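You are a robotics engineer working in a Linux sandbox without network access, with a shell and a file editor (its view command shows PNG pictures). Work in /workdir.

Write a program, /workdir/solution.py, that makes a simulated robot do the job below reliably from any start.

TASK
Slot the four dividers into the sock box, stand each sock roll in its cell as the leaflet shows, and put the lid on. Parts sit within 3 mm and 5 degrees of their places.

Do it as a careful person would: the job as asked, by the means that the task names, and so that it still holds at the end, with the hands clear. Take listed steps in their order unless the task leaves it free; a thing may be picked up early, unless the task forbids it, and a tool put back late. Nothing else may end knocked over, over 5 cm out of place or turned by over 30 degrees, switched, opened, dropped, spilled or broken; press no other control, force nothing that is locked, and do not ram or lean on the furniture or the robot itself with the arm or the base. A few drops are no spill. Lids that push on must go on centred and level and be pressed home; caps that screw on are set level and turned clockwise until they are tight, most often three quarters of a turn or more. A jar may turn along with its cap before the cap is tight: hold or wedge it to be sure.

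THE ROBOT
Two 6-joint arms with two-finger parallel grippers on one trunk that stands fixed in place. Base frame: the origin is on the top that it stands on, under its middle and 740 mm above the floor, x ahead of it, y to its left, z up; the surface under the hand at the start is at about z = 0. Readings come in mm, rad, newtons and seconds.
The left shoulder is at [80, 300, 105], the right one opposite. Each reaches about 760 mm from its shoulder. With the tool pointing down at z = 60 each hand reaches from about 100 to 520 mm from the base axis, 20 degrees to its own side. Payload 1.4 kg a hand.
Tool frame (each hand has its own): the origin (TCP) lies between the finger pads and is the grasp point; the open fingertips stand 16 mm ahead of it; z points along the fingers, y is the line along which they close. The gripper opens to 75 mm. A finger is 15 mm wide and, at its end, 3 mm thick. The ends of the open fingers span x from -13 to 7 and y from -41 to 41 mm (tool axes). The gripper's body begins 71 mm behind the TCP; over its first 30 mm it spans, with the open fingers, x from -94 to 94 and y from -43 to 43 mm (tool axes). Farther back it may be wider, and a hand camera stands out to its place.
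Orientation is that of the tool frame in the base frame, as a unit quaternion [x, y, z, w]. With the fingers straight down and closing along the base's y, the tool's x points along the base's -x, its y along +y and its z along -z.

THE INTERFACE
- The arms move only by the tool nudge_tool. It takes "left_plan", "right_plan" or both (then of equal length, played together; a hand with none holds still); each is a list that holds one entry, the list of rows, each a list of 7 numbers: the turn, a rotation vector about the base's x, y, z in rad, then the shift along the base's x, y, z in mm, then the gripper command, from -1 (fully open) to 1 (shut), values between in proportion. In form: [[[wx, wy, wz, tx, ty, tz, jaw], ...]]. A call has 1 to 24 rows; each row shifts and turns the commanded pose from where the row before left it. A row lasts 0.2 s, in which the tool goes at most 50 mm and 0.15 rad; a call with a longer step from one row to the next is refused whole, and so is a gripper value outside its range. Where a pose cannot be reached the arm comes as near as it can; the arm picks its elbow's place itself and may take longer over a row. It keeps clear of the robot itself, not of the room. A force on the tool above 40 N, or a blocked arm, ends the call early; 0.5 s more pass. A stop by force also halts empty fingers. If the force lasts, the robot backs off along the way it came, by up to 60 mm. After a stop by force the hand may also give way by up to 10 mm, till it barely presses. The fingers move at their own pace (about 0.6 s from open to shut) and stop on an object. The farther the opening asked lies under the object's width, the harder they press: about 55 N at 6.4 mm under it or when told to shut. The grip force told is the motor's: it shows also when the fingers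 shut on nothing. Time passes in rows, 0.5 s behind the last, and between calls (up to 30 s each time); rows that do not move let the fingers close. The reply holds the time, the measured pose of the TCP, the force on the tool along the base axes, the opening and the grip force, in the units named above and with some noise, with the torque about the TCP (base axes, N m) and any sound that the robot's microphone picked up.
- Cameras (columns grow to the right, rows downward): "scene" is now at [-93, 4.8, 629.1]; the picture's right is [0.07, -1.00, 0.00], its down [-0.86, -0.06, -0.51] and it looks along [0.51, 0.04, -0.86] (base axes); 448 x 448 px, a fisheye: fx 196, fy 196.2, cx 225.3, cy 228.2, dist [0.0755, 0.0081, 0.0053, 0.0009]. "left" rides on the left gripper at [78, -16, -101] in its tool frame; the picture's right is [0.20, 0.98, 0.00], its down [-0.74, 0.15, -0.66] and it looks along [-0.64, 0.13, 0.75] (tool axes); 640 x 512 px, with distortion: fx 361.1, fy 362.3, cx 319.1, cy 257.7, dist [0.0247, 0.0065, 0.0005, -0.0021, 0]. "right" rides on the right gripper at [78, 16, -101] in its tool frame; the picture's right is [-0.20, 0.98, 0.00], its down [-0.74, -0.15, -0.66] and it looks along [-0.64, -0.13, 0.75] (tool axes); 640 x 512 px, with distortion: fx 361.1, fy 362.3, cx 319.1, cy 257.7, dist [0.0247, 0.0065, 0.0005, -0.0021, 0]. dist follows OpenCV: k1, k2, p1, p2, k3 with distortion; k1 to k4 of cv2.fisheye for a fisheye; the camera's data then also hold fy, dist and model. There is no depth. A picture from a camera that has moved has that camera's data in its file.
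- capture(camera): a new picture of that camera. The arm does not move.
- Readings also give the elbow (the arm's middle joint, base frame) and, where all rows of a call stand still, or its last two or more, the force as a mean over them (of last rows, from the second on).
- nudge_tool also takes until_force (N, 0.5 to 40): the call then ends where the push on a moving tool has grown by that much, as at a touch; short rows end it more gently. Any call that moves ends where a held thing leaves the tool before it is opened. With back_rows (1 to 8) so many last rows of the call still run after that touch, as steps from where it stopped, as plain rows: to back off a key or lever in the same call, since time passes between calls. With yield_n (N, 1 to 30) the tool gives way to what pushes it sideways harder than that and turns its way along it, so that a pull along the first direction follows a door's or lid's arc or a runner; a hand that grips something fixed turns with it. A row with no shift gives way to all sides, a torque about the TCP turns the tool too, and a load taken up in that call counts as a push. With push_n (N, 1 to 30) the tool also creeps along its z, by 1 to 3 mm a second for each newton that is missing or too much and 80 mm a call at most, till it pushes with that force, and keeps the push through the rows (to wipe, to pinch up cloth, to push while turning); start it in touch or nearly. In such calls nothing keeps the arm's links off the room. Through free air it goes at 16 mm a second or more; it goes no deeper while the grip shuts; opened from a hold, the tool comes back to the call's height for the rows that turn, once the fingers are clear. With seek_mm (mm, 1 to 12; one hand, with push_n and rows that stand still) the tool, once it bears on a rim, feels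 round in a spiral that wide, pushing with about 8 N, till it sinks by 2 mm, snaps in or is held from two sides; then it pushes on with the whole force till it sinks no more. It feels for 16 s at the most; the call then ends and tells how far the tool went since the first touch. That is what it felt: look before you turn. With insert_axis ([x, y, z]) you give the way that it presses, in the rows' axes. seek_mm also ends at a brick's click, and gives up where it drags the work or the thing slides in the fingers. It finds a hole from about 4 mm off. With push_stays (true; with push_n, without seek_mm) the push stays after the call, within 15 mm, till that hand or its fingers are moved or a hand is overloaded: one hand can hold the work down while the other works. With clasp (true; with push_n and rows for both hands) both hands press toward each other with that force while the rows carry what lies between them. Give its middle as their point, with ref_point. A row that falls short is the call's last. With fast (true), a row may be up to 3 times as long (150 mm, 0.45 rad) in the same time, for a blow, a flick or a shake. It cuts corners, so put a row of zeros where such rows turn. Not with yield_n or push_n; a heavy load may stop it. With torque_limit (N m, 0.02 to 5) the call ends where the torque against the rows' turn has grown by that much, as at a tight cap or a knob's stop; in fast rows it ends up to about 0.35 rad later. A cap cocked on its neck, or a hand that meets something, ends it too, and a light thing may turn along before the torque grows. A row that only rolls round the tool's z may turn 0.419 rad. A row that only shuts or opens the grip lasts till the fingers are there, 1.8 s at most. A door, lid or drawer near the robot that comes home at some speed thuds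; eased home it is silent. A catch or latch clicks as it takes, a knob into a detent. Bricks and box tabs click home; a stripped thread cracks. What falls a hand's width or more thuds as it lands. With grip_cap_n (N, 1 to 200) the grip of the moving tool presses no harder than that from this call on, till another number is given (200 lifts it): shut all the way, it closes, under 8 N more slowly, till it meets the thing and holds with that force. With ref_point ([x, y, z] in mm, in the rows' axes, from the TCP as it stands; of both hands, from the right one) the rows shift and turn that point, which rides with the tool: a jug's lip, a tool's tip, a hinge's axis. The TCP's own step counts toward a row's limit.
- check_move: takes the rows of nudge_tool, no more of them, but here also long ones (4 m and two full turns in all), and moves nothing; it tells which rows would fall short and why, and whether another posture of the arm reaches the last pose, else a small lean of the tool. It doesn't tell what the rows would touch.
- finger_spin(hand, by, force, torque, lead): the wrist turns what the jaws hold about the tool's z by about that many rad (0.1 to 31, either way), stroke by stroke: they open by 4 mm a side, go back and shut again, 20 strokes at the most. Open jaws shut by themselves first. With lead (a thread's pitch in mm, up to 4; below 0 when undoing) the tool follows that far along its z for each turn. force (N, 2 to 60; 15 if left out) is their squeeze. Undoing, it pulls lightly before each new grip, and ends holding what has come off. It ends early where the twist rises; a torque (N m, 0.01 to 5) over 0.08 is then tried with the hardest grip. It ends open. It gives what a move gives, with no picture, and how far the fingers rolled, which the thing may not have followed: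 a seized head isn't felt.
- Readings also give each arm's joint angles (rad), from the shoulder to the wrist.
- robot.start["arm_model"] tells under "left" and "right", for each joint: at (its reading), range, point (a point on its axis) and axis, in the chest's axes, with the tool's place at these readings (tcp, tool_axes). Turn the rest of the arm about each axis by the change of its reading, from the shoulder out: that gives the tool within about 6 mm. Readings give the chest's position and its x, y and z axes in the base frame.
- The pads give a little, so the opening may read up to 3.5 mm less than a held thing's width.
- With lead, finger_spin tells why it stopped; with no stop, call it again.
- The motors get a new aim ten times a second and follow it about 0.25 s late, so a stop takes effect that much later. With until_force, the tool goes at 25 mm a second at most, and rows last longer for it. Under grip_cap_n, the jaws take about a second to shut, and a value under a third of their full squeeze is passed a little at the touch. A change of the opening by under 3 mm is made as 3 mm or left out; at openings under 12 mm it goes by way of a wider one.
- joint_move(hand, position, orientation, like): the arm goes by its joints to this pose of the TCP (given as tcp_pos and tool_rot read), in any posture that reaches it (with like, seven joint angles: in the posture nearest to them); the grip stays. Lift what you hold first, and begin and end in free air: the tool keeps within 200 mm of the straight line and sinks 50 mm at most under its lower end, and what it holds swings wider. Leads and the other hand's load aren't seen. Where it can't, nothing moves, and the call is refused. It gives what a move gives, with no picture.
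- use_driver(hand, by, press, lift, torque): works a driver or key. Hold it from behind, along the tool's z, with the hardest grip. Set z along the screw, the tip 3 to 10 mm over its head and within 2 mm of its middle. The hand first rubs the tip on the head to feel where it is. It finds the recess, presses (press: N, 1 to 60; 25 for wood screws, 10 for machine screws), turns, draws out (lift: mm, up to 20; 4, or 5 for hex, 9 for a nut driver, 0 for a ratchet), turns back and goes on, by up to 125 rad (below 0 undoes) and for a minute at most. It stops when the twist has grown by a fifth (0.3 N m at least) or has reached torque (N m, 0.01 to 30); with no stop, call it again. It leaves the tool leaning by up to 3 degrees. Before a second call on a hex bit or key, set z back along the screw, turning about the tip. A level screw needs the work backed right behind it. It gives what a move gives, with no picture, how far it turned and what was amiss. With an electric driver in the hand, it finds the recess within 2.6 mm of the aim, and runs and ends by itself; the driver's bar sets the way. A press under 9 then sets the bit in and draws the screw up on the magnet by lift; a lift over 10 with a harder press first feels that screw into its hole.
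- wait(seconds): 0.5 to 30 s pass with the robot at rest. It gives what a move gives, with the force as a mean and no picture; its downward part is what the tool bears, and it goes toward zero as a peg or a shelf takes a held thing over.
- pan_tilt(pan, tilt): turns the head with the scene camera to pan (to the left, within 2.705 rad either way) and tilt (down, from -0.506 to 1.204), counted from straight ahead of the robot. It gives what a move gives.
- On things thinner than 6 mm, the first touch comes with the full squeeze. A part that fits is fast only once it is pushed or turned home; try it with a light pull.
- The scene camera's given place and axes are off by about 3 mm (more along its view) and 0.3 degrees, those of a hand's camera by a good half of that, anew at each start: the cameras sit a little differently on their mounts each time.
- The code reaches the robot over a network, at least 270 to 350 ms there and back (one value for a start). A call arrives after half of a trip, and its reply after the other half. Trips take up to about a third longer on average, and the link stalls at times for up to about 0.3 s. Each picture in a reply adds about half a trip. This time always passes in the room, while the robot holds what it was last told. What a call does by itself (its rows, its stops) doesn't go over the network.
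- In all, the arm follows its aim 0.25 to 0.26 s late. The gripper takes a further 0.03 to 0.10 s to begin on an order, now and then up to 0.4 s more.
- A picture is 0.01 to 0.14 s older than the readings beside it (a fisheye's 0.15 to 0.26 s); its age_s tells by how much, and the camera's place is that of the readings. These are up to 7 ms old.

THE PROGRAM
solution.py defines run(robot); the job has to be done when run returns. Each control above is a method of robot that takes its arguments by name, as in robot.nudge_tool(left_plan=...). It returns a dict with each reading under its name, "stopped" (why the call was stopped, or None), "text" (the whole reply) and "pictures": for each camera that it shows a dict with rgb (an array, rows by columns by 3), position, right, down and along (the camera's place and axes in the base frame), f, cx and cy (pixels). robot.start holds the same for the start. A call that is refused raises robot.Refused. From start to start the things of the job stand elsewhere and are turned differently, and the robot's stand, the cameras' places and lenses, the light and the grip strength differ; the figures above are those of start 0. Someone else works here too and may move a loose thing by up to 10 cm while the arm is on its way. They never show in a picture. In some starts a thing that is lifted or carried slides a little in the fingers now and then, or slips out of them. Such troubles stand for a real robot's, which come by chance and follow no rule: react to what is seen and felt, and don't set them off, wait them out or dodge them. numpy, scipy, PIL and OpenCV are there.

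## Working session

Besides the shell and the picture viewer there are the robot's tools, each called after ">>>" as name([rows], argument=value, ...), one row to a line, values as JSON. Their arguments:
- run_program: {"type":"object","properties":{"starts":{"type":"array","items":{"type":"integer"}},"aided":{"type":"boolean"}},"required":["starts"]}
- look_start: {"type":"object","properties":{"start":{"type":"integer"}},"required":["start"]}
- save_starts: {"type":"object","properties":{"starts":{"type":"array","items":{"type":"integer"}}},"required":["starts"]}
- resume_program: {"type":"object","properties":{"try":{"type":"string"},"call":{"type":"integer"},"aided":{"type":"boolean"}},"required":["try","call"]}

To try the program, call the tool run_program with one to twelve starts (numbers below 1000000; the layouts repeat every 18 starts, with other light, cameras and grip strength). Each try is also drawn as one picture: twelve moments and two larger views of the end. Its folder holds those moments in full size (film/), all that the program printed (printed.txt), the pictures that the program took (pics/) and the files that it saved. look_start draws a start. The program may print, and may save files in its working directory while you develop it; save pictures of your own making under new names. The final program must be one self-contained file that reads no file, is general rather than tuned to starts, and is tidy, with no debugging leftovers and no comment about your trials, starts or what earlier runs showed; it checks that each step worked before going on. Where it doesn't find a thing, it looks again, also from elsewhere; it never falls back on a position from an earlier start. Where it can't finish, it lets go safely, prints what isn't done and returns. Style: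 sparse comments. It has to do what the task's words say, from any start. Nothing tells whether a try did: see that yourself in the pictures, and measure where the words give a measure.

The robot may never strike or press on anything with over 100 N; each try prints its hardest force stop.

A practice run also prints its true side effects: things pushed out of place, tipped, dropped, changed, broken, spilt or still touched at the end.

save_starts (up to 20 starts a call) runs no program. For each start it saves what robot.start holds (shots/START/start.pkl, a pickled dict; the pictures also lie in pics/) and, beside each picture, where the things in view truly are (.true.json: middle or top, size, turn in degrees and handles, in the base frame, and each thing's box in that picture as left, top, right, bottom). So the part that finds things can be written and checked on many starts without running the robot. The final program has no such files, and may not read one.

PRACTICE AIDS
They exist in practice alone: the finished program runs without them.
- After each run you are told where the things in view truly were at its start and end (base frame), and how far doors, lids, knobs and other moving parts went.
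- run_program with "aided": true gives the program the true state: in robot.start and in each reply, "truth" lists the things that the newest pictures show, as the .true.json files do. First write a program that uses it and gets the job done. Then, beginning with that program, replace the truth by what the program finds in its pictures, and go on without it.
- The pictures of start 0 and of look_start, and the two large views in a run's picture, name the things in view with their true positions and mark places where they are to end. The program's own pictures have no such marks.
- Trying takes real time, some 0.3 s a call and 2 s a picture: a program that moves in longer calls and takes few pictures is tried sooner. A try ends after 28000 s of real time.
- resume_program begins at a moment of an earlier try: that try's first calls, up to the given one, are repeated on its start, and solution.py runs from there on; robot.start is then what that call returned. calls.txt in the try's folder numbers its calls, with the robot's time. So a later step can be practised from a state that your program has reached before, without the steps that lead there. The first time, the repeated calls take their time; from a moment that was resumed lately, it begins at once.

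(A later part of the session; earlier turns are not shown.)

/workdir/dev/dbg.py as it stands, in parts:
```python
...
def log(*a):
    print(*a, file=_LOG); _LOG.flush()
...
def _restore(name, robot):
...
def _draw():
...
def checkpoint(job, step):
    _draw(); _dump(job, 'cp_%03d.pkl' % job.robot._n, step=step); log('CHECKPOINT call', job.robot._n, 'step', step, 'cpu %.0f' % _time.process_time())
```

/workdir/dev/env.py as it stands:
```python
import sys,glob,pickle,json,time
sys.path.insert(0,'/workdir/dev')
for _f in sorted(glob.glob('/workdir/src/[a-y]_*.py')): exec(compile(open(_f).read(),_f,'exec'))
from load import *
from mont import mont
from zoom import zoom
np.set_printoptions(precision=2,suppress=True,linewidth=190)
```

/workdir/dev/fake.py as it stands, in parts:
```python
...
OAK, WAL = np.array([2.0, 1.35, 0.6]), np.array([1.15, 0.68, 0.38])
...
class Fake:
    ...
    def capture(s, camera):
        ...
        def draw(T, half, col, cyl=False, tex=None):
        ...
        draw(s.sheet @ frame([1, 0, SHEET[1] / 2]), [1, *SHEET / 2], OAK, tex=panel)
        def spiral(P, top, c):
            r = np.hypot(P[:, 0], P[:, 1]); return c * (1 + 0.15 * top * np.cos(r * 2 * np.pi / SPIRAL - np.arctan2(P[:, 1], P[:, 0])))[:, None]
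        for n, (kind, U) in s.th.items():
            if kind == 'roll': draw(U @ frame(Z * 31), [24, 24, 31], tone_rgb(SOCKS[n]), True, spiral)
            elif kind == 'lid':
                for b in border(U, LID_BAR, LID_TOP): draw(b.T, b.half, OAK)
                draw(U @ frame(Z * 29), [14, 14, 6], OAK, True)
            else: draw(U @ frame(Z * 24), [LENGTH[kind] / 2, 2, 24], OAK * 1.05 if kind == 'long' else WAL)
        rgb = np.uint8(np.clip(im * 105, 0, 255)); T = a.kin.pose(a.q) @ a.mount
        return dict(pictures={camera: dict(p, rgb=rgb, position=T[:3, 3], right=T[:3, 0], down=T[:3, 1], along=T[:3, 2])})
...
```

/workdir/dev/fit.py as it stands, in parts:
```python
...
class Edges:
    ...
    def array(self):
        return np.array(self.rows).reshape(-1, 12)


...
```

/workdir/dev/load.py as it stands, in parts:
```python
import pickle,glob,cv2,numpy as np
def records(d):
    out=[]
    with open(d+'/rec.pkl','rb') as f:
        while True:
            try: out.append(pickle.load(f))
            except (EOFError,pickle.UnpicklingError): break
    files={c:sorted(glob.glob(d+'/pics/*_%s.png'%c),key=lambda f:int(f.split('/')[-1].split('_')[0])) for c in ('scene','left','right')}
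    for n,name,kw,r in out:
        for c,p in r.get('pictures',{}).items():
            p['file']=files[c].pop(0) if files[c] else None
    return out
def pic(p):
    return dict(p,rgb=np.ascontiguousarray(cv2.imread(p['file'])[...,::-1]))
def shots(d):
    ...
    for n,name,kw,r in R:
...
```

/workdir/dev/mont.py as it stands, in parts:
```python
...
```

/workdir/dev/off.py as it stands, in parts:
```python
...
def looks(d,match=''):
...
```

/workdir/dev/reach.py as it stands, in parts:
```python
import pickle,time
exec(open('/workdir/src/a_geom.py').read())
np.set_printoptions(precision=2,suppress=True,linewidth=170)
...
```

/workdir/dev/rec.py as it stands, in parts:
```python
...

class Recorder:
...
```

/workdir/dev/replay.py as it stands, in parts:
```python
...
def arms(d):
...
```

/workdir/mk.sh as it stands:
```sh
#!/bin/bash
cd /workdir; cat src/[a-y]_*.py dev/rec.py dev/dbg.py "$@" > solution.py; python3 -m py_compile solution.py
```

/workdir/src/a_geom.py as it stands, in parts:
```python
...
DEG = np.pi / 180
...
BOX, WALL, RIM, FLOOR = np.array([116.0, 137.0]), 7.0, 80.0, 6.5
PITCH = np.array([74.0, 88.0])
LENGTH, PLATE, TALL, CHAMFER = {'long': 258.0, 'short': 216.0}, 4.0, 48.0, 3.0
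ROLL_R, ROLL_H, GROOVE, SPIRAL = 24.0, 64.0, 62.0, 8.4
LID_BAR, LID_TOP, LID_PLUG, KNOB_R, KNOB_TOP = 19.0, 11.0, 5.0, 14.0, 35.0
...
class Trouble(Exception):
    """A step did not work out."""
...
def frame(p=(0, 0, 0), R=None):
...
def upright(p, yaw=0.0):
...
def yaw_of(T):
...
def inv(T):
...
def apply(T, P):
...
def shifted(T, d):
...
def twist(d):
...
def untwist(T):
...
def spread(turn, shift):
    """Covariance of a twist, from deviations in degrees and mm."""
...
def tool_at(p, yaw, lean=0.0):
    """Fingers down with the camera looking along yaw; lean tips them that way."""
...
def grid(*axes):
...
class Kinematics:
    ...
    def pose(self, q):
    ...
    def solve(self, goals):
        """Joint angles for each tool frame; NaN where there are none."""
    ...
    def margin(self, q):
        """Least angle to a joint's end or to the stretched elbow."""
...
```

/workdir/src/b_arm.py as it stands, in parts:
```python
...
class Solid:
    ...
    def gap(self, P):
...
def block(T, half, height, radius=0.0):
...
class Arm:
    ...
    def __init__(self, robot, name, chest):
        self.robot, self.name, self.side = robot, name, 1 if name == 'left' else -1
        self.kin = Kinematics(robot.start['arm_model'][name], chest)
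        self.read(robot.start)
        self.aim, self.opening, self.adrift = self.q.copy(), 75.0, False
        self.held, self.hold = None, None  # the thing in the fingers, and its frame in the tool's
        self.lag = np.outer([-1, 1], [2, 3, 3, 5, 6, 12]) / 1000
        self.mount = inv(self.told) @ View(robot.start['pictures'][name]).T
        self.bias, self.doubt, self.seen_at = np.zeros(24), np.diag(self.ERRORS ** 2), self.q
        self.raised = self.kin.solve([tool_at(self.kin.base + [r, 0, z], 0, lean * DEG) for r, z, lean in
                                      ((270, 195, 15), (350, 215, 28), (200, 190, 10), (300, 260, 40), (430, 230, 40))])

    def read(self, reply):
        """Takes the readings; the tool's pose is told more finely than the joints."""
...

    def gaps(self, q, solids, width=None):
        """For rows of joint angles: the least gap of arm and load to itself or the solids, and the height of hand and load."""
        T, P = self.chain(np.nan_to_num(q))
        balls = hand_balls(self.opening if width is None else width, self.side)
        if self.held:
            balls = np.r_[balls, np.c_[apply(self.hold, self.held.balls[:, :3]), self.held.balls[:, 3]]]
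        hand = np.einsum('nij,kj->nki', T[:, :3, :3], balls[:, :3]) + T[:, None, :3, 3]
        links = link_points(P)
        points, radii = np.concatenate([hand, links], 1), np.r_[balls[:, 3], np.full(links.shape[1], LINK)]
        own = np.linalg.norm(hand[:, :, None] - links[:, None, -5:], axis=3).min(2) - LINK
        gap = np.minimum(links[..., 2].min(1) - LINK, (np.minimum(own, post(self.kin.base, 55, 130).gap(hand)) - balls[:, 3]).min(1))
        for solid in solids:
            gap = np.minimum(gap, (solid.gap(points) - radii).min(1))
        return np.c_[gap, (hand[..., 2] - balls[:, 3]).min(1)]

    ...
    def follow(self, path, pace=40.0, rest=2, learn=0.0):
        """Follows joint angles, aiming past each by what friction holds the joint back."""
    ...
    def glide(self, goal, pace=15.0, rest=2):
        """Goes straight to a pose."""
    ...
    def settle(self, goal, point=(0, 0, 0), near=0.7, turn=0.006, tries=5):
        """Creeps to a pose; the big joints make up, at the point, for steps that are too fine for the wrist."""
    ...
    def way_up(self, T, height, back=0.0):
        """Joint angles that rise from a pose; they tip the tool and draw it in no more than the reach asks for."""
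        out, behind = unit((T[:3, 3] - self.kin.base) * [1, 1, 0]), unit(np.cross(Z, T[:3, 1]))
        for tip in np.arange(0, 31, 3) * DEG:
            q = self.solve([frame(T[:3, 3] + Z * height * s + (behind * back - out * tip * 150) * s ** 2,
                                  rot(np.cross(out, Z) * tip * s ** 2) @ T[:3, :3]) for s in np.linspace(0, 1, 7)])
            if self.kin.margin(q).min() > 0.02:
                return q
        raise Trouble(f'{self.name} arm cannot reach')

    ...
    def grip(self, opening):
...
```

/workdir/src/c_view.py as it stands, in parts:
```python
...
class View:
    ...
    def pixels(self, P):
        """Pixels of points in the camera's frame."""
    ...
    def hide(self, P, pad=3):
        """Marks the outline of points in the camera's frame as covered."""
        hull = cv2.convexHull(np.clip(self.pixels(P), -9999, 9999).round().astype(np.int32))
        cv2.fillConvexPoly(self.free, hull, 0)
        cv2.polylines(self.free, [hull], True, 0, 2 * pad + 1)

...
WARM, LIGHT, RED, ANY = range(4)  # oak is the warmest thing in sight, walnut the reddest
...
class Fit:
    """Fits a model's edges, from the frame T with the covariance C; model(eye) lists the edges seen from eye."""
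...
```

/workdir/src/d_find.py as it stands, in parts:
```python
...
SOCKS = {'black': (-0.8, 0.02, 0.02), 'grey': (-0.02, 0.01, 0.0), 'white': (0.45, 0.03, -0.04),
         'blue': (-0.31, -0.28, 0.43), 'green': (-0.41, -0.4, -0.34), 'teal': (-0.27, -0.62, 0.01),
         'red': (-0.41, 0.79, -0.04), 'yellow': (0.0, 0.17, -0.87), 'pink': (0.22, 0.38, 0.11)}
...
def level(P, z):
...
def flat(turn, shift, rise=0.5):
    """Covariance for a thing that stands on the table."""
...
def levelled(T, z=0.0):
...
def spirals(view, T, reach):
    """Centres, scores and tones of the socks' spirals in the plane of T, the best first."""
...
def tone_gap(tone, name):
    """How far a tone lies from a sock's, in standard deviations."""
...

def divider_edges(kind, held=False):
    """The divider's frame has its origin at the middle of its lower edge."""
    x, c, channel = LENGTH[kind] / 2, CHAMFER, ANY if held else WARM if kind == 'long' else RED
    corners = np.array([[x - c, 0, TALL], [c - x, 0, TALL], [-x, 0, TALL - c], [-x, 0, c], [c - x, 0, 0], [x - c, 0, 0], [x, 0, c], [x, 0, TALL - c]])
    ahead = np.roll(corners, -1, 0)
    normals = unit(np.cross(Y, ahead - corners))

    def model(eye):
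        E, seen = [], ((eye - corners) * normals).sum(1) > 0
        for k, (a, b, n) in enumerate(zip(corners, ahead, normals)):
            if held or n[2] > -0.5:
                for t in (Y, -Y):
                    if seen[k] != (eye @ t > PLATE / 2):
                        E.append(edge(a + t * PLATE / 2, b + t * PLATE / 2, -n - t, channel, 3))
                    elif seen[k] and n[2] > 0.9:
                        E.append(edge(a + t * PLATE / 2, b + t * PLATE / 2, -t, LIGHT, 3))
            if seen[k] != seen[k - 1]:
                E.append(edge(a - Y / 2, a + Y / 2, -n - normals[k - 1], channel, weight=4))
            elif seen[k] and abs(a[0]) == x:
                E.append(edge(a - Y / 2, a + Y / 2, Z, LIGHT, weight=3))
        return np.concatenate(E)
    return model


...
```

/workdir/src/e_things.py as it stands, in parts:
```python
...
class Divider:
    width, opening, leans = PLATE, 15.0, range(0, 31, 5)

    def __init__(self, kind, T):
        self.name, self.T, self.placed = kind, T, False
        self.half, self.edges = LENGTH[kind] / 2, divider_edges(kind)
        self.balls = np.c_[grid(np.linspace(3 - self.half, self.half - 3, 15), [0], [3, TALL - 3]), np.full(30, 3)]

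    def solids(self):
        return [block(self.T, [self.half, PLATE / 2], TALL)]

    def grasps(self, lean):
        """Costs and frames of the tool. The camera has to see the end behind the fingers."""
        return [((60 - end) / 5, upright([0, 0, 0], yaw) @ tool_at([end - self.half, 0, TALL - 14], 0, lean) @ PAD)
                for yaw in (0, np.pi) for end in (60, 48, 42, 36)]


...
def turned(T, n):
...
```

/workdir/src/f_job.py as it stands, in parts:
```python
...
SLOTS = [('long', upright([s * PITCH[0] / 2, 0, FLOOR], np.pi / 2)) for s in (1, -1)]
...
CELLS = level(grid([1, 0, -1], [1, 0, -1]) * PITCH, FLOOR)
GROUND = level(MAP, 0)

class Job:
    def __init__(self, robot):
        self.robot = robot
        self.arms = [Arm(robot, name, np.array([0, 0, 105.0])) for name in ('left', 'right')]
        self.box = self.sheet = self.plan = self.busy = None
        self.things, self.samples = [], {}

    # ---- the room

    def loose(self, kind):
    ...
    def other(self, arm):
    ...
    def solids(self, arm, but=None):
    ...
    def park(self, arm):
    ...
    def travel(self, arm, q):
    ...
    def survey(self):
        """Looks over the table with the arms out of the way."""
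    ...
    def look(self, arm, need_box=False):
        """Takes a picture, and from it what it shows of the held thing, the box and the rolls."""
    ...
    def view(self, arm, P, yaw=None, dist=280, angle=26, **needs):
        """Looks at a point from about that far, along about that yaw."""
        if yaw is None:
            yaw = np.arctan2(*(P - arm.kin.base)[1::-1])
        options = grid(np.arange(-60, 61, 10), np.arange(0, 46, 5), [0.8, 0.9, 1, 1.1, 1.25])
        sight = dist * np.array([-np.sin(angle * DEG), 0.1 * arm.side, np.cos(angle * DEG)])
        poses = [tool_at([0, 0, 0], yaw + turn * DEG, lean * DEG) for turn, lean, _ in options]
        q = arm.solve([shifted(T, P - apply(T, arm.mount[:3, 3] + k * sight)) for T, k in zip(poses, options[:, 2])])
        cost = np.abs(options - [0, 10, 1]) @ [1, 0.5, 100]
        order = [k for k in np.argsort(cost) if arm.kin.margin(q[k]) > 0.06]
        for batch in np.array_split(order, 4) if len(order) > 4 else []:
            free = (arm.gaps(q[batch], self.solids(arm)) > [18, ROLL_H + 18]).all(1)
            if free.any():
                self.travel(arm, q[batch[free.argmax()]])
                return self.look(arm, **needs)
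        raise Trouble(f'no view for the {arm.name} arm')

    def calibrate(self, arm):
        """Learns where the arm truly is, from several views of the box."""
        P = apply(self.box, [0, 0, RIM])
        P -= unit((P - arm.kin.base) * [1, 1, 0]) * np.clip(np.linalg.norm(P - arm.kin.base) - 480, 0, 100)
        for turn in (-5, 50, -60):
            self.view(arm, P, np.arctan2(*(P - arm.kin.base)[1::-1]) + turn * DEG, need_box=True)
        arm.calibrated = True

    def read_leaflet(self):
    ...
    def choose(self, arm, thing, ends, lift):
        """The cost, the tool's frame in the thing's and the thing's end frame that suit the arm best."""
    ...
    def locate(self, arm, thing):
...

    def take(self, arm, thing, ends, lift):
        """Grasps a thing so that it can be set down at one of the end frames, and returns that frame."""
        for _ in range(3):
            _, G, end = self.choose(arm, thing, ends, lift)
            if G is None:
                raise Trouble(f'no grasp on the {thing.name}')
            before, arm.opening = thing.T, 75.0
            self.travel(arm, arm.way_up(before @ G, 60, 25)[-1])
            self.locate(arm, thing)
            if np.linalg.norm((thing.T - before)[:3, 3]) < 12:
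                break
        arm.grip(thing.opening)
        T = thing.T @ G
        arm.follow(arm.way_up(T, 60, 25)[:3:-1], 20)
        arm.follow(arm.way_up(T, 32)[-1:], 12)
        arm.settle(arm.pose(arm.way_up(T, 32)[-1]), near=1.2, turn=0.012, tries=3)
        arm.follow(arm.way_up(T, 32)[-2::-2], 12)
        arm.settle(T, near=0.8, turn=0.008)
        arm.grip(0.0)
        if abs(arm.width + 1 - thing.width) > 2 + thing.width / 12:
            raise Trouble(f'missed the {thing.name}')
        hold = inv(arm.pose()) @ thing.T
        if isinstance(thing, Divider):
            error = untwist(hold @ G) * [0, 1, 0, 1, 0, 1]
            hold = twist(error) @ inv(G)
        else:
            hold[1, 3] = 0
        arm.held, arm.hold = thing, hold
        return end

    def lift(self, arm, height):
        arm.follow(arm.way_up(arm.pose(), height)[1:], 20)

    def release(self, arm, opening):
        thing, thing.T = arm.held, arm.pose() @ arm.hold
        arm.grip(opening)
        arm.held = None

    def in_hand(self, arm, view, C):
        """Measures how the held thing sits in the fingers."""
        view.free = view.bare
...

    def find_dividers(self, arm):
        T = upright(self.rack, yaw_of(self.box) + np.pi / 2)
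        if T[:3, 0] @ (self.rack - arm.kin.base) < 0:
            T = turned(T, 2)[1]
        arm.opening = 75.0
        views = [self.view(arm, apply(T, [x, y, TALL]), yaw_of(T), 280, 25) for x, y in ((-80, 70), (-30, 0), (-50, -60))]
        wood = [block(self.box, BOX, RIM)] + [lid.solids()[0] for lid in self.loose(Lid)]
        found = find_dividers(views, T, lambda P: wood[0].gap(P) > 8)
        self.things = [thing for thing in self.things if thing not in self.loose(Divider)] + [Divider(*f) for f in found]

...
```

View /tmp/m.png

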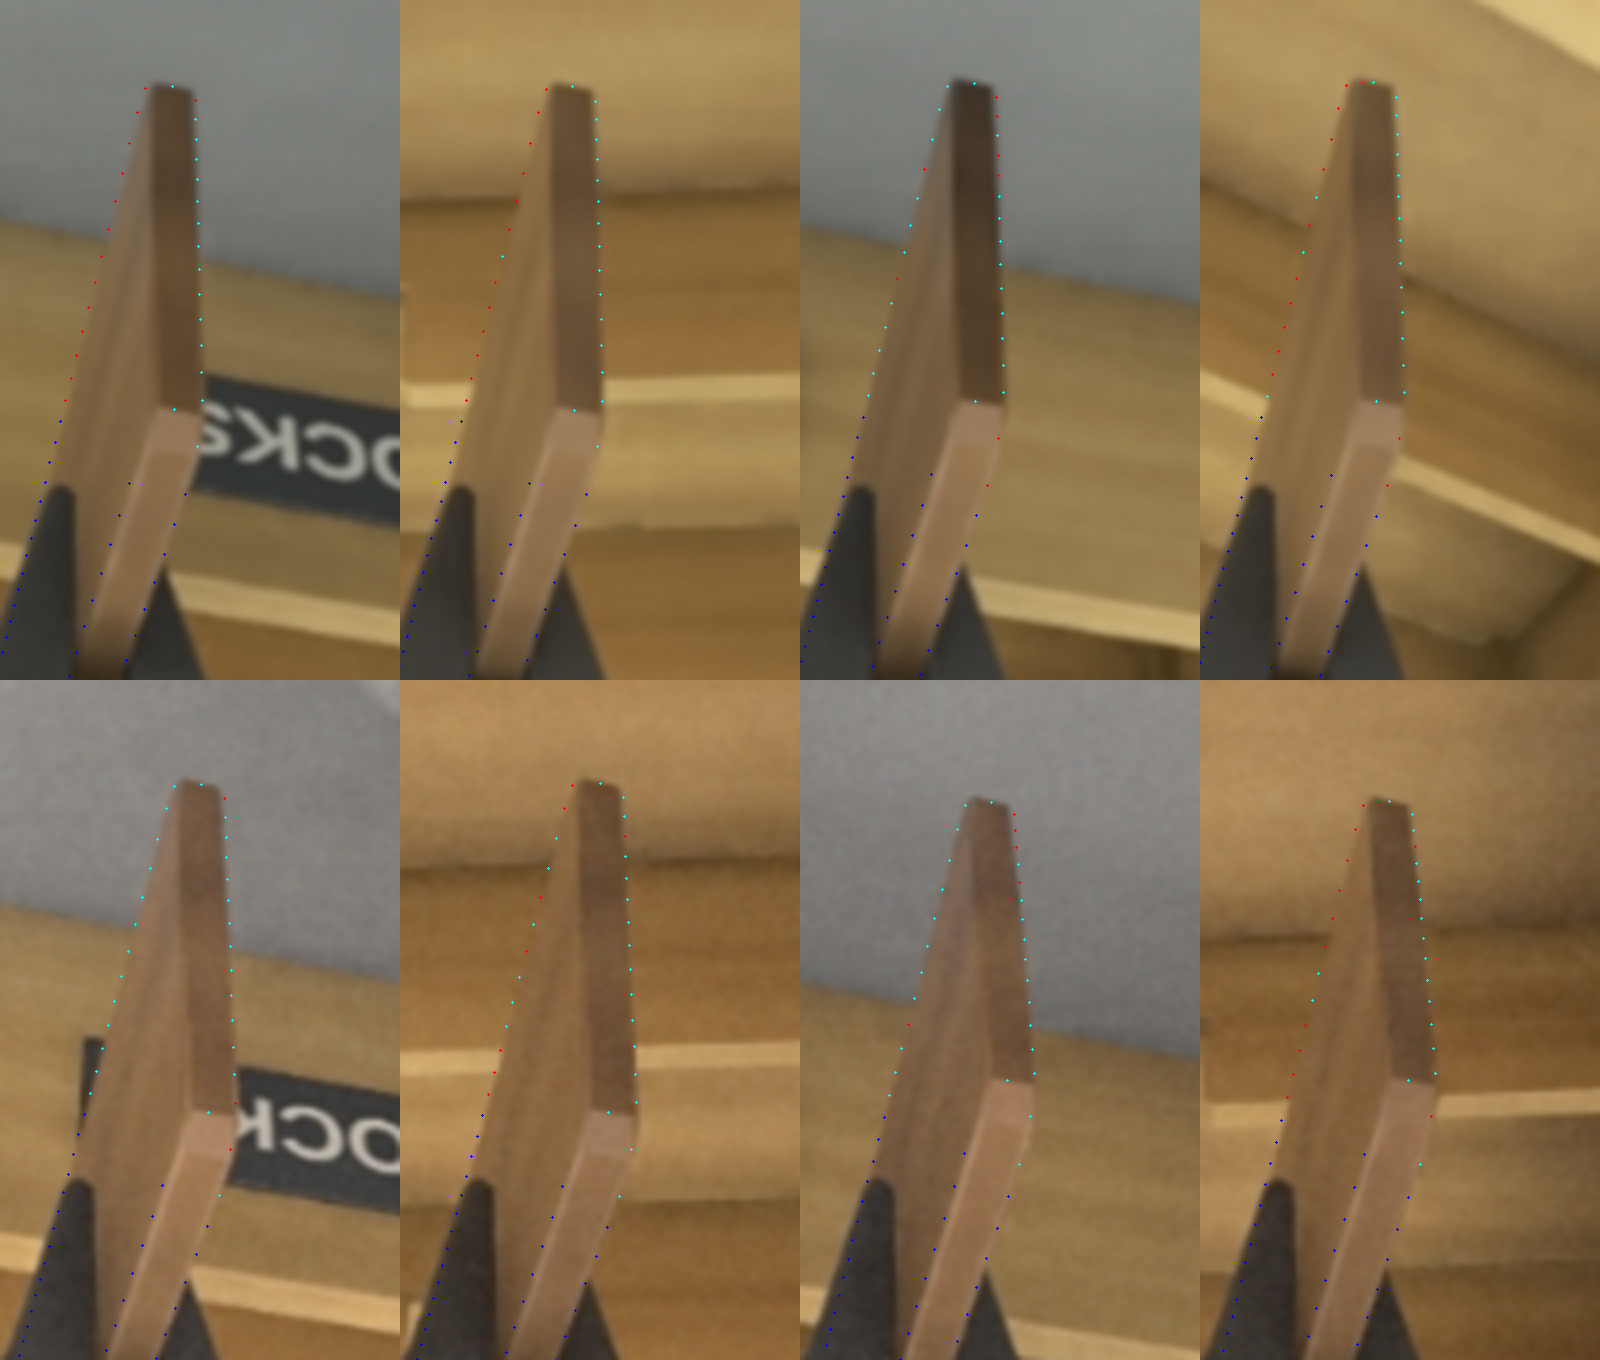

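```bash
cd /workdir && cat > /tmp/a.py <<'E'
exec(open('/workdir/dev/off.py').read())
C=[]
for d in sorted(glob.glob('runs/016_*')):
    for n,tag,job,arm in looks(d,'slot:11'):
        if 'take' in tag:
            v=job.look(arm); th=min(job.loose(Divider),key=lambda t:abs(apply(inv(t.T),arm.pose()[:3,3])[1])); C.append([th.name,v,th.T])
        elif tag[-4:] in('1142','1150'):
            v=job.look(arm); v.free=v.bare; C[-1].append((v,arm.pose(),arm.hold))
for PLATE in (3.0,3.3,3.6,4.0):
  print(PLATE)
  for name,v,T,a,b in C:
    f=Fit(v,divider_edges(name),T,spread([0.4,0.4,2],[8,4,3]),40); o='  %-5s pre %.2f z %.1f'%(name,f.share,f.T[2,3]); pre=levelled(f.T,f.T[2,3])
    hold=inv(a[1])@pre; G=inv(a[2]); hold=twist(untwist(hold@G)*[0,1,0,1,0,1])@inv(G)
    for v,P,_ in (a,b):
        f=Fit(v,divider_edges(name,True),P@hold,spread([0.3,1,0.25],[3,1.5,3]),25); s=np.sign(apply(inv(hold),arm.mount[:3,3])[0]); N=np.array([s*LENGTH[name]/2,0,TALL]); Q=N*[-1,1,0]
        o+=' | %.2f %s %s'%(f.share,(apply(twist(f.d),N)-N).round(1),(apply(twist(f.d),Q)-Q).round(1)[1:])
    if name=='short' or PLATE>3.5: print(o)
E
python3 /tmp/a.py
```

```text
3.0
  short pre 0.61 z 12.2 | 0.73 [-0.5  0.7  1.6] [0.1 1.9] | 0.80 [-0.1  0.7  1.2] [0.3 1.1]
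  short pre 0.75 z 12.1 | 0.65 [-1.9  0.9  1.4] [0.4 1.2] | 0.81 [-2.   0.9  1.5] [0.3 1.5]
  short pre 0.69 z 10.4 | 0.71 [-0.6  2.2  2. ] [1.6 1.3] | 0.77 [-0.7  2.2  2.1] [1.4 1.9]
  short pre 0.72 z 9.8 | 0.72 [-0.5  2.2  3.3] [1.4 2.8] | 0.79 [-0.6  2.   3.4] [1.2 2.6]
3.3
  short pre 0.76 z 12.2 | 0.80 [-0.3  0.6  1.3] [0.2 1.5] | 0.90 [-0.1  0.6  1. ] [0.2 1. ]
  short pre 0.82 z 12.1 | 0.77 [-1.9  0.8  1.4] [0.3 1. ] | 0.94 [-1.9  0.8  1.4] [0.1 1.2]
  short pre 0.78 z 8.8 | 0.74 [-1.9  2.2  2.8] [1.6 0.9] | 0.97 [-2.2  2.2  3.1] [1.4 1.9]
  short pre 0.82 z 9.9 | 0.83 [-0.2  2.1  2.8] [1.5 2. ] | 0.93 [-0.3  2.1  2.9] [1.4 2.1]
3.6
  long  pre 0.82 z 9.9 | 0.87 [0.4 0.8 1.1] [0.9 0.4] | 0.85 [0.2 0.6 2.1] [0.8 1.1]
  long  pre 0.84 z 3.6 | 0.96 [-0.5  0.5  2.5] [0.7 1.9] | 0.93 [-0.3  0.5  1.8] [0.8 0.7]
  short pre 0.86 z 12.1 | 0.73 [0.2 0.6 0.7] [0.6 0.2] | 0.93 [0.4 0.6 0.5] [ 0.8 -0.1]
  short pre 0.86 z 11.8 | 0.84 [-1.6  0.8  0.9] [ 0.6 -0.2] | 0.84 [-1.7  0.7  1. ] [0.6 0.2]
  long  pre 0.87 z 10.5 | 0.91 [-0.5  2.   2.1] [1.5 2.5] | 0.94 [-0.5  1.8  2.1] [1.4 1.9]
  long  pre 0.81 z 3.2 | 0.96 [-0.5  1.8  3.1] [1.2 3.8] | 0.94 [-0.3  1.7  2.2] [1.5 2.5]
  short pre 0.86 z 8.7 | 0.74 [-1.5  2.2  2.2] [ 2.  -0.4] | 0.90 [-1.7  2.2  2.5] [1.9 0.7]
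  short pre 0.82 z 10.1 | 0.73 [0.4 2.1 1.9] [1.7 0.4] | 0.90 [0.4 2.1 1.9] [1.9 0.3]
4.0
  long  pre 0.95 z 9.7 | 0.93 [ 0.8  1.2 -1.3] [ 1.2 -0.1] | 0.96 [ 0.6  1.  -0.4] [ 1.2 -0.1]
  long  pre 0.93 z 2.7 | 0.96 [-0.2  1.3 -1.2] [ 1.2 -0.5] | 0.98 [-0.3  1.  -0.5] [ 1.2 -0.5]
  short pre 0.82 z 11.4 | 0.57 [0.1 0.8 0.8] [ 0.9 -0.6] | 0.57 [-0.2  0.4  1.2] [0.3 0.5]
  short pre 0.84 z 11.4 | 0.71 [-1.4  0.8  0.6] [ 0.8 -1.5] | 0.77 [-1.3  0.7  0.5] [ 1.1 -1.5]
  long  pre 0.93 z 9.7 | 0.85 [ 0.   2.7 -0.5] [ 2.4 -2.3] | 0.96 [-0.1  2.5 -0.2] [ 2.3 -2.2]
  long  pre 0.95 z 3.0 | 0.98 [ 0.4  2.6 -1. ] [1.7 0.6] | 0.98 [ 0.4  2.5 -1.2] [ 2.  -0.1]
  short pre 0.86 z 8.3 | 0.52 [-1.8  2.   2.7] [1.6 0.1] | 0.87 [-1.3  2.3  2. ] [ 2.4 -1. ]
  short pre 0.75 z 8.0 | 0.50 [-1.4  2.1  2.9] [1.8 0.5] | 0.83 [-0.7  2.3  1.9] [ 2.4 -1.6]
```

```bash
cd /workdir && python3 - <<'E'
s=open('src/d_find.py').read()
a=s.index('def divider_edges'); b=s.index('def find_dividers')
t=s[a:b].replace("x, c, channel = LENGTH[kind] / 2, CHAMFER, ANY","x, y, c, channel = LENGTH[kind] / 2, THICK[kind] / 2, CHAMFER, ANY").replace("t * PLATE / 2","t * y").replace("PLATE / 2","y")
open('src/d_find.py','w').write(s[:a]+t+s[b:])
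s=open('src/a_geom.py').read()
s=s.replace("LENGTH, PLATE, TALL, CHAMFER = {'long': 258.0, 'short': 216.0}, 4.0, 48.0, 3.0","LENGTH, THICK, TALL, CHAMFER = {'long': 258.0, 'short': 216.0}, {'long': 4.0, 'short': 3.5}, 48.0, 3.0")
open('src/a_geom.py','w').write(s)
s=open('src/e_things.py').read()
s=s.replace("= PLATE, 15.0","= 4.0, 15.0").replace("PLATE / 2","self.width / 2")
open('src/e_things.py','w').write(s)

s=open('src/f_job.py').read()
a=s.index('    def take(');
s=s[:a]+'''    def take(self, arm, thing, ends, lift):
        """Grasps a thing so that it can be set down at one of the end frames, and returns that frame."""
        for _ in range(3):
            _, G, end = self.choose(arm, thing, ends, lift)
            if G is None:
                raise Trouble(f'no grasp on the {thing.name}')
            before, arm.opening = thing.T, 75.0
            self.travel(arm, arm.way_up(before @ G, 60, 25)[-1])
            self.locate(arm, thing)
            if np.linalg.norm((thing.T - before)[:3, 3]) < 12:
                break
        self.grasp(arm, thing, G, thing.opening)
        return end

    def grasp(self, arm, thing, G, opening):
        way = arm.way_up(thing.T @ G, 30)
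        arm.grip(opening)
        arm.glide(arm.pose(way[-1]))
        arm.settle(arm.pose(way[-1]), near=1.5, turn=0.012)
        arm.follow(way[-3::-2], 12)
        arm.settle(thing.T @ G, near=0.8, turn=0.008)
        arm.grip(0.0)
        arm.held, arm.hold = thing, inv(arm.pose()) @ thing.T
        if isinstance(thing, Divider):
            arm.hold = twist(untwist(arm.hold @ G) * [0, 1, 0, 1, 0, 1]) @ inv(G)
        else:
            arm.hold[1, 3] -= apply(arm.hold, G[2, 3] * Z)[1]
        self.check_grip(arm)

    def check_grip(self, arm):
        thing = arm.held
        if abs(arm.width + 1 - thing.width) > 1.5 + thing.width / 12:
            raise Trouble(f'the {thing.name} is not in the fingers')

    def lift(self, arm, height):
        arm.follow(arm.way_up(arm.pose(), height)[1:], 20)

    def release(self, arm, opening):
        arm.held.T = arm.pose() @ arm.hold
        arm.grip(opening)
        arm.held = None

    def in_hand(self, arm, view, model, C):
        """Measures how the held thing sits in the fingers."""
        view.free = view.bare
        fit = view.fit = Fit(view, model, arm.pose() @ arm.hold, C, 25)
        if fit.share > 0.5:
            arm.hold = inv(arm.pose()) @ fit.T
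        return fit

    # ---- dividers

    def find_dividers(self, arm):
        T = upright(self.rack, yaw_of(self.box) + np.pi / 2)
        if T[:3, 0] @ (self.rack - arm.kin.base) < 0:
            T = turned(T, 2)[1]
        arm.opening = 75.0
        views = [self.view(arm, apply(T, [x, y, TALL]), yaw_of(T), 280, 25) for x, y in ((-80, 70), (-30, 0), (-50, -60))]
        found = find_dividers(views, T, lambda P: block(self.box, BOX, RIM).gap(P) > 8)
        self.things = [thing for thing in self.things if thing not in self.loose(Divider)] + [Divider(*f) for f in found]

    def slot(self, kind, place):
        arm, ends = self.arms[0], turned(self.box @ place, 2)
        if not any(thing.name == kind for thing in self.loose(Divider)):
            self.find_dividers(arm)
        options = [thing for thing in self.loose(Divider) if thing.name == kind]
        if not options:
            raise Trouble(f'no {kind} divider found')
        thing = min(options, key=lambda thing: self.choose(arm, thing, ends, 90)[0])
        end = self.take(arm, thing, ends, 90)
        behind = X * np.sign(arm.hold[0, 0])

        def tool(height, back=0.0, yaw=0.0):
            return end @ upright(Z * (height - FLOOR) + behind * back, yaw) @ inv(arm.hold)

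        arm.glide(shifted(arm.pose(), Z * 15), 10, 0)
        self.lift(arm, 85 - thing.T[2, 3])
        self.travel(arm, arm.way_up(tool(70, 100), 30)[-1])
        self.in_hand(arm, self.look(arm), divider_edges(kind, True), spread([0.3, 1.5, 0.25], [3, 1.5, 3]))
        arm.centre(apply(arm.hold, apply(inv(arm.hold), [0, 0, 0]) * [1, 0, 1])[1])
        yaw = max((-15 * DEG, 15 * DEG), key=lambda yaw: arm.kin.margin(arm.solve([tool(92, 0, yaw)]))[0])
        self.travel(arm, arm.solve([tool(96, 0, yaw)])[0])
        self.look(arm, need_box=True)
        arm.glide(tool(86, 0, yaw), 10)
        arm.settle(tool(86, 0, yaw), arm.hold[:3, 3], 1.2, 0.012)
        arm.glide(tool(66, 0, yaw), 10, 0)
        arm.glide(tool(66), 10, 0)
        mouth = 59 if kind == 'long' else 36
        arm.glide(tool(mouth), 8)
        self.look(arm, need_box=True)
        arm.settle(tool(mouth), arm.hold[:3, 3], 0.8, 0.006)
        arm.glide(tool(FLOOR - 1), 5)
        self.release(arm, thing.opening)
        self.lift(arm, 70)
        thing.T, thing.placed = end, True
        arm.opening = 75.0
        self.view(arm, apply(end, Z * TALL + behind * 20), yaw_of(end) + np.pi * (behind[0] > 0), 240, 28, need_box=True)

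    # ---- rolls

    def name_rolls(self):
        """Names the loose rolls by their tones, and returns the names that are left over."""
        rolls, names = self.loose(Roll), [name for name in SOCKS if not any(thing.placed and thing.name == name for thing in self.things)]
        cost = np.array([tone_gap(np.median(roll.tones, 0) + 0.1 * X, name) for roll in rolls for name in names]).reshape(len(rolls), len(names))
        for roll in rolls:
            roll.name = None
        for i, j in zip(*linear_sum_assignment(np.minimum(cost, 5) ** 2)):
            rolls[i].name = names[j] if cost[i, j] < 4 else None
        return set(names) - {roll.name for roll in rolls}

    def find_rolls(self):
        far, arm = np.linalg.norm(GROUND - self.arms[0].kin.base, axis=2) > 620, self.arms[0]
        while self.name_rolls() and self.unseen.any():
            k = np.where(self.unseen, self.hints + 0.2 * (far == (arm.side < 0)), -9).argmax()
            P, arm = GROUND.reshape(-1, 3)[k], self.arms[int(far.flat[k])]
            self.unseen &= np.linalg.norm(GROUND - P, axis=2) > 40
            arm.opening = 75.0
            self.calibrate(arm)
            try:
                self.view(arm, P + Z * GROOVE, dist=240, angle=27)
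            except NoView:
                pass

    def carry(self, arm, end):
        """Lifts the held roll over everything and sets it down."""
        self.lift(arm, 92)
        self.travel(arm, arm.way_up(end @ inv(arm.hold), 96 - end[2, 3])[-1])
        self.check_grip(arm)
        self.look(arm)
        self.set_down(arm, end)

    def set_down(self, arm, end):
        T = end @ inv(arm.hold)
        way = arm.way_up(shifted(T, Z * 4), max(arm.pose()[2, 3] - T[2, 3] - 4, 0))
        arm.follow(way[-2::-1], 15)
        arm.settle(shifted(T, Z * 4), arm.hold[:3, 3], 0.5, 0.008)
        arm.glide(shifted(T, -Z * 0.5), 3)
        self.release(arm, 57.0)
        self.lift(arm, 60)

    def relay(self, roll):
        """Moves a roll to a free spot that the left arm reaches well."""
        P = GROUND[::6, ::6][(self.top & ~self.unseen)[::6, ::6]]
        reach = np.linalg.norm(P - self.arms[0].kin.base, axis=1)
        room = np.min([solid.gap(P + Z * 30) for solid in self.solids(self.arms[0], roll) + [block(self.box, BOX, RIM)]], 0)
        P = P[(reach > 250) & (reach < 440) & (room > ROLL_R + 45)]
        for arm in self.arms:
            self.park(self.other(arm))
            for p in P[np.argsort(np.linalg.norm(P - (arm.kin.base + roll.T[:3, 3]) / 2, axis=1))[:12:4]]:
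                if self.choose(arm, roll, turned(frame(p), 24), 15)[1] is not None:
                    self.calibrate(arm)
                    return self.carry(arm, self.take(arm, roll, turned(frame(p), 24), 15))
        raise Trouble(f'the {roll.name} roll is out of reach')

    def stand(self, name, cell):
        arm, seat = self.arms[0], self.box @ frame(cell)
        self.find_rolls()
        roll = next((roll for roll in self.loose(Roll) if roll.name == name), None)
        if roll is None:
            raise Trouble(f'the {name} roll was not found')
        self.park(self.other(arm))
        if self.choose(arm, roll, turned(seat, 24), 90)[1] is None:
            self.relay(roll)
            roll.T = frame(level(roll.T[:3, 3], 0))
        end = self.take(arm, roll, turned(seat, 24), 90)
        G = inv(arm.hold)
        self.carry(arm, end)
        roll.placed = True
        for _ in range(4):
            arm.grip(75.0)
            found = spirals(self.look(arm, need_box=True), seat @ frame(Z * GROOVE), 25)
            if not found:
                raise Trouble(f'the {name} roll does not stand in its cell')
            off = (found[0][0] - seat[:3, 3]) * [1, 1, 0]
            roll.T = shifted(end, off)
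            log('     ROLL', name, 'off', off, 'tool', off @ arm.pose()[:3, :3], 'score %.2f' % found[0][1])
            if np.linalg.norm(off) < 1.4:
                return
            self.grasp(arm, roll, G, 58.0)
            arm.glide(shifted(arm.pose(), Z * 4), 4, 0)
            self.set_down(arm, end)

    # ---- lid

    def cover(self):
        arm, lid = self.arms[0], self.loose(Lid)[0]
        ends = turned(self.box @ frame(Z * (RIM - LID_PLUG)), 2)
        arm.opening = 75.0
        view = self.view(arm, apply(lid.T, Z * LID_TOP), dist=330, angle=25)
        fit = view.fit = Fit(view, lid_edges, lid.T, spread([0.4, 0.4, 2], [10, 10, 3]), 40)
        lid.T = levelled(fit.T, fit.T[2, 3])
        end = self.take(arm, lid, ends, 30)

        def tool(height):
            return shifted(end, Z * height) @ inv(arm.hold)

        self.lift(arm, 100)
        self.travel(arm, arm.solve([tool(35)])[0])
        self.in_hand(arm, self.look(arm), lid_edges, spread([2, 2, 2], 4))
        arm.glide(tool(30), 10)
        arm.settle(tool(30), arm.hold[:3, 3], 1.0, 0.006)
        self.in_hand(arm, self.look(arm), lid_edges, spread([1, 1, 1], 2))
        arm.glide(tool(8), 8)
        arm.settle(tool(8), arm.hold[:3, 3], 0.4, 0.004)
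        self.in_hand(arm, self.look(arm), lid_edges, spread([1, 1, 1], 2))
        arm.glide(tool(-2), 2)
        self.in_hand(arm, self.look(arm), lid_edges, spread([1, 1, 1], 2))
        self.release(arm, lid.opening)
        lid.placed = True
        self.lift(arm, 45)
        arm.opening = 75.0
        P = apply(self.box, Z * RIM)
        for turn in (0, -50):
            self.view(arm, P, np.arctan2(*(P - arm.kin.base)[1::-1]) + turn * DEG)
        self.park(arm)
'''
s=s.replace("raise Trouble(f'no view for","raise NoView(f'no view for")
s=s.replace('''        P = apply(self.box, [0, 0, RIM])
        P -= unit''','''        if arm.calibrated:
            return
        P = apply(self.box, [0, 0, RIM])
        P -= unit''')
s=s.replace('''class Job:''','''class NoView(Trouble):
    """The arm cannot get its camera there."""


class Job:''')
open('src/f_job.py','w').write(s)
s=open('src/b_arm.py').read()
s=s.replace("self.aim, self.opening, self.adrift = self.q.copy(), 75.0, False","self.aim, self.opening, self.adrift, self.calibrated = self.q.copy(), 75.0, False, False")
s=s.replace('''    def gaps(''','''    def centre(self, y):
        """Moves the tool's frame sideways to where the pads were seen to meet."""
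        self.bias[10] += y
        self.mount, self.hold = shifted(self.mount, -Y * y), shifted(self.hold, -Y * y)

    def gaps(''')
open('src/b_arm.py','w').write(s)
E
cat > dev/r1.py <<'E'

def run(robot):
    robot = Recorder(robot)
    if _os.path.exists('/workdir/dev/resume.txt'):
        job, S = _restore(open('/workdir/dev/resume.txt').read().strip(), robot); first = S['step']
        for a in job.arms: a.read(robot.start)
    else: job, first = Job(robot), -1
    try:
        if first < 0:
            job.survey(); job.calibrate(job.arms[0]); job.read_leaflet(); log(job.plan)
        steps = [(job.slot, s) for s in SLOTS] + [(job.stand, s) for s in zip(job.plan, CELLS)] + [(job.cover, ())]
        for k, (f, a) in enumerate(steps):
            if k >= first: checkpoint(job, k); f(*a)
        checkpoint(job, 99)
    except Exception:
        log(_tb.format_exc()); print(_tb.format_exc()[-300:])
    _draw()
E
./mk.sh dev/r1.py; export OMP_NUM_THREADS=1; (python3 dev/fake.py 0 > /tmp/f0.txt &  python3 dev/fake.py 1 > /tmp/f1.txt; wait); tail -n 22 /tmp/f0.txt /tmp/f1.txt
```

```text
==> /tmp/f0.txt <==
   FAKE grasp left long2 [70.1  0.1 36.6]
   FAKE release long2 in box [37.  -0.8  5.6] yaw 89.9 tilt 1.1
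   FAKE grasp left long0 [68.8 -0.4 35.7]
   FAKE release long0 in box [-37.   -0.7   5.8] yaw 89.9 tilt 1.0
   FAKE grasp left short1 [74.9  0.  37.1]
   FAKE release short1 in box [  2.9 -43.4   2.8] yaw 180.0 tilt 0.0
   FAKE grasp left short3 [74.7 -0.2 36.8]
   FAKE release short3 in box [ 3.  44.6  2.7] yaw 180.0 tilt 0.1
   FAKE grasp left black [-0.3 -0.6 49.1]
   FAKE release black in box [73.7 88.6  6. ] yaw -120.7 tilt 0.0
~~~~~^^^^^^^^^^^^^^^^^^^^
  File "/workdir/solution.py", line 1390, in _dbg_look
    try: return _look(self, arm, *a, **k)
                ~~~~~^^^^^^^^^^^^^^^^^^^^
  File "/workdir/solution.py", line 991, in look
    raise Trouble('the box is not where it was')
Trouble: the box is not where it was

done 0 time 235 cpu 14

==> /tmp/f1.txt <==
, apply(T, [x, y, TALL]), yaw_of(T), 280, 25) for x, y in ((-80, 70), (-30, 0), (-50, -60))]
             ~~~~~~~~~^^^^^^^^^^^^^^^^^^^^^^^^^^^^^^^^^^^^^^^^^^^^^^^^^
  File "/workdir/solution.py", line 1031, in view
    raise NoView(f'no view for the {arm.name} arm')
NoView: no view for the left arm

done 1 time 35 cpu 4
```

```bash
cd /workdir && python3 - <<'E'
s=open('dev/fake.py').read()
s=s.replace("            else: draw(U @ frame(Z * 24), [LENGTH[kind] / 2, 2, 24], OAK * 1.05 if kind == 'long' else WAL)","""            else:
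                for c in (0, 1.5, 3): draw(U @ frame(Z * 24), [LENGTH[kind] / 2 - c, THICK[kind] / 2, 21 + c], OAK * 1.05 if kind == 'long' else WAL)""")
open('dev/fake.py','w').write(s)
s=open('src/f_job.py').read()
s=s.replace("options = grid(np.arange(-60, 61, 10), np.arange(0, 46, 5), [0.8, 0.9, 1, 1.1, 1.25])","options = grid(np.arange(-180, 180, 12), np.arange(0, 46, 5), [0.8, 0.9, 1, 1.12, 1.25])")
s=s.replace("""        poses = [tool_at([0, 0, 0], yaw + turn * DEG, lean * DEG) for turn, lean, _ in options]
        q = arm.solve([shifted(T, P - apply(T, arm.mount[:3, 3] + k * sight)) for T, k in zip(poses, options[:, 2])])
        cost = np.abs(options - [0, 10, 1]) @ [1, 0.5, 100]
        order = [k for k in np.argsort(cost) if arm.kin.margin(q[k]) > 0.06]
        for batch in np.array_split(order, 4) if len(order) > 4 else []:
            free = (arm.gaps(q[batch], self.solids(arm)) > [18, ROLL_H + 18]).all(1)
            if free.any():
                self.travel(arm, q[batch[free.argmax()]])
                return self.look(arm, **needs)
""","""        self.park(self.other(arm))
        arm.opening = 75.0
        for batch in np.array_split(options[np.argsort(np.abs(options - [0, 10, 1]) @ [1, 0.5, 100])], 15):
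            poses = [tool_at([0, 0, 0], yaw + turn * DEG, lean * DEG) for turn, lean, _ in batch]
            q = arm.solve([shifted(T, P - apply(T, arm.mount[:3, 3] + k * sight)) for T, k in zip(poses, batch[:, 2])])
            good = (arm.kin.margin(q) > 0.06) & (arm.gaps(q, self.solids(arm)) > [18, ROLL_H + 18]).all(1)
            if good.any():
                self.travel(arm, q[good.argmax()])
                return self.look(arm, **needs)
""")
s=s.replace("""            arm.grip(75.0)
            found = spirals(self.look(arm, need_box=True), seat @ frame(Z * GROOVE), 25)
""","""            found = spirals(self.view(arm, apply(self.box, cell * 0.7 + Z * GROOVE), dist=230, need_box=True), seat @ frame(Z * GROOVE), 25)
""")
import re
s=re.sub(r"\n +arm.opening = 75.0(?=\n +(views|self.view|self.calibrate|view =|P = ))","",s)
open('src/f_job.py','w').write(s)
E
./mk.sh dev/r1.py; export OMP_NUM_THREADS=1; (python3 dev/fake.py 0 > /tmp/f0.txt &  python3 dev/fake.py 1 > /tmp/f1.txt; wait); grep -v grasp /tmp/f0.txt;  grep -v grasp /tmp/f1.txt
```

```text
   FAKE release long2 in box [37.  -0.   5.3] yaw 90.0 tilt 0.0
   FAKE release long0 in box [-36.9   0.1   5. ] yaw 90.0 tilt 0.1
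   FAKE release short1 in box [ -0.2 -43.9   5.8] yaw 180.0 tilt 0.0
   FAKE release short3 in box [-0.2 44.1  5.9] yaw 180.0 tilt 0.0
   FAKE release black in box [74.1 88.1  6. ] yaw -120.7 tilt 0.0
   FAKE release grey in box [74.  0.  6.] yaw 78.3 tilt 0.0
 self.take(arm, roll, turned(seat, 24), 90)
  File "/workdir/solution.py", line 1097, in take
    self.locate(arm, thing)
    ~~~~~~~~~~~^^^^^^^^^^^^
  File "/workdir/solution.py", line 1087, in locate
    raise Trouble(f'the {thing.name} is not where it was')
Trouble: the white is not where it was

done 0 time 265 cpu 14
   FAKE release long2 in box [37.  -0.1  5.4] yaw 90.0 tilt 0.0
   FAKE release long0 in box [-37.   -0.1   5.4] yaw 90.0 tilt 0.0
   FAKE release short3 in box [ -0.3 -43.8   5.8] yaw -179.9 tilt 0.0
^^^^^^^^^^^^^^^
  File "/workdir/solution.py", line 1124, in lift
    arm.follow(arm.way_up(arm.pose(), height)[1:], 20)
               ~~~~~~~~~~^^^^^^^^^^^^^^^^^^^^
  File "/workdir/solution.py", line 384, in way_up
    raise Trouble(f'{self.name} arm cannot reach')
Trouble: left arm cannot reach

done 1 time 172 cpu 10
```

```bash
cd /workdir && python3 - <<'E'
s=open('src/b_arm.py').read()
s=s.replace("for tip in np.arange(0, 31, 3) * DEG:","for tip in sorted(np.arange(-21, 31, 3) * DEG, key=abs):")
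open('src/b_arm.py','w').write(s)
E
grep -n "choose\|take" /tmp/fake0/log.txt | tail -3 | cut -c1-200; grep choose /tmp/fake1/log.txt | tail -3; f=$(ls /tmp/fake0/dbg/*.jpg | tail -4); python3 dev/mont.py /tmp/m.png 4 0.6 $f
```

```text
129:159 left  stand:1250/take:1097               box ok hits  50 share 1.00 strain  0.0 moved [ 0. -0. -0.] [ 0. -0. -0.] tcp [483.4 268.8 112.3] w 75.0 F [0 0 0] rolls 7
135:    end = self.take(arm, roll, turned(seat, 24), 90)
136:  File "/workdir/solution.py", line 1097, in take
     choose left short [230.  394.4   8. ] cost 39 [-74.8   0.   38.6] (yaw 90 lean 10) (yaw 0 lean 10) t 0.1
     choose left short [195.9 395.8   8. ] cost 36 [-74.8   0.   38.6] (yaw 91 lean 10) (yaw 0 lean 10) t 0.1
     choose left short [195.9 395.8   8. ] cost 36 [-74.8   0.   38.6] (yaw 91 lean 10) (yaw 0 lean 10) t 0.1
```

View /tmp/m.png

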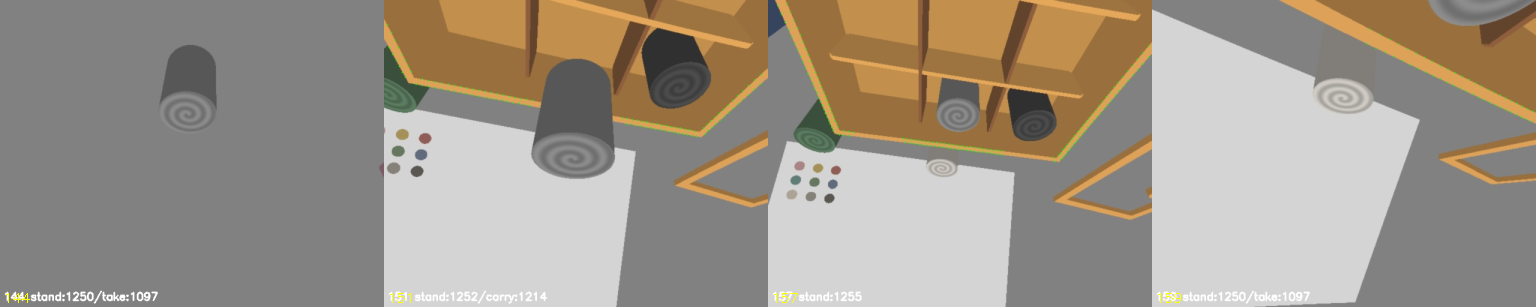

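```bash
cd /workdir && python3 - <<'E'
s=open('src/c_view.py').read()
s=s.replace('''        hull = cv2.convexHull(np.clip(self.pixels(P), -9999, 9999).round().astype(np.int32))
''','''        if not self.fisheye:
            a, b = P[P[:, 2] > 5, None], P[P[:, 2] <= 5]
            P = np.r_[a[:, 0], (a + (b - a) * (a[..., 2:] - 5) / (a[..., 2:] - b[:, 2:])).reshape(-1, 3)]
            if not len(P):
                return
            area, P = cv2.intersectConvexConvex(cv2.convexHull(np.float32(P[:, :2] / P[:, 2:])), np.float32([[-1, -1], [1, -1], [1, 1], [-1, 1]]))
            if area <= 0:
                return
            P = np.c_[P[:, 0], np.ones(len(P))]
        hull = cv2.convexHull(self.pixels(P).round().astype(np.int32))
''')
open('src/c_view.py','w').write(s)
E
cat > dev/fakeall.sh <<'E'
#!/bin/bash
export OMP_NUM_THREADS=1 OPENBLAS_NUM_THREADS=1; cd /workdir
printf '%s\n' "$@" | xargs -P2 -I{} sh -c 'python3 dev/fake.py {} > /tmp/f{}.txt 2>&1'
for k in "$@"; do echo "$k: $(grep -c 'release.*in box' /tmp/f$k.txt) in box, $(grep -c 'on table' /tmp/f$k.txt) on table; $(grep -v FAKE /tmp/f$k.txt | grep . | tail -2 | tr '\n' ' ' | cut -c1-160) $(grep -A30 Traceback /tmp/fake$k/log.txt | grep -o ', in [a-z_]*' | cut -c6- | grep -v dbg | tr '\n' '/')"; done
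E
chmod +x dev/fakeall.sh; ./mk.sh dev/r1.py; time dev/fakeall.sh $(seq 0 17)
```

```text
0: 6 in box, 0 on table; Trouble: the white is not where it was done 0 time 249 cpu 14  run/stand/take/locate/
1: 3 in box, 0 on table; Trouble: left arm cannot reach done 1 time 172 cpu 10  run/slot/lift/way_up/
2: 1 in box, 0 on table; Trouble: left arm cannot reach done 2 time 94 cpu 7  run/slot/way_up/
3: 9 in box, 1 on table; Trouble: no grasp on the green done 3 time 413 cpu 19  run/stand/take/
4: 1 in box, 0 on table; Trouble: left arm cannot reach done 4 time 88 cpu 8  run/slot/way_up/
5: 0 in box, 0 on table; Trouble: no free way for the left arm done 5 time 42 cpu 7  run/slot/take/travel/travel/
6: 1 in box, 0 on table; Trouble: left arm cannot reach done 6 time 94 cpu 8  run/slot/way_up/
7: 14 in box, 0 on table; done 7 time 471 cpu 23  
8: 7 in box, 1 on table; Trouble: no grasp on the blue done 8 time 338 cpu 18  run/stand/take/
9: 14 in box, 1 on table; done 9 time 493 cpu 24  
10: 12 in box, 1 on table; Trouble: the pink roll was not found done 10 time 877 cpu 52  run/stand/
11: 14 in box, 0 on table; done 11 time 472 cpu 23  
12: 7 in box, 1 on table; Trouble: no grasp on the blue done 12 time 329 cpu 18  run/stand/take/
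13: 12 in box, 2 on table; Trouble: no grasp on the pink done 13 time 510 cpu 25  run/stand/take/
14: 3 in box, 0 on table; Trouble: left arm cannot reach done 14 time 174 cpu 10  run/slot/way_up/
15: 1 in box, 0 on table; Trouble: left arm cannot reach done 15 time 94 cpu 8  run/slot/lift/way_up/
16: 5 in box, 0 on table; Trouble: no free way for the left arm done 16 time 480 cpu 65  run/stand/take/travel/travel/
17: 1 in box, 0 on table; Trouble: left arm cannot reach done 17 time 88 cpu 8  run/slot/way_up/
real	3m23.677s
user	5m41.604s
sys	0m6.992s
```

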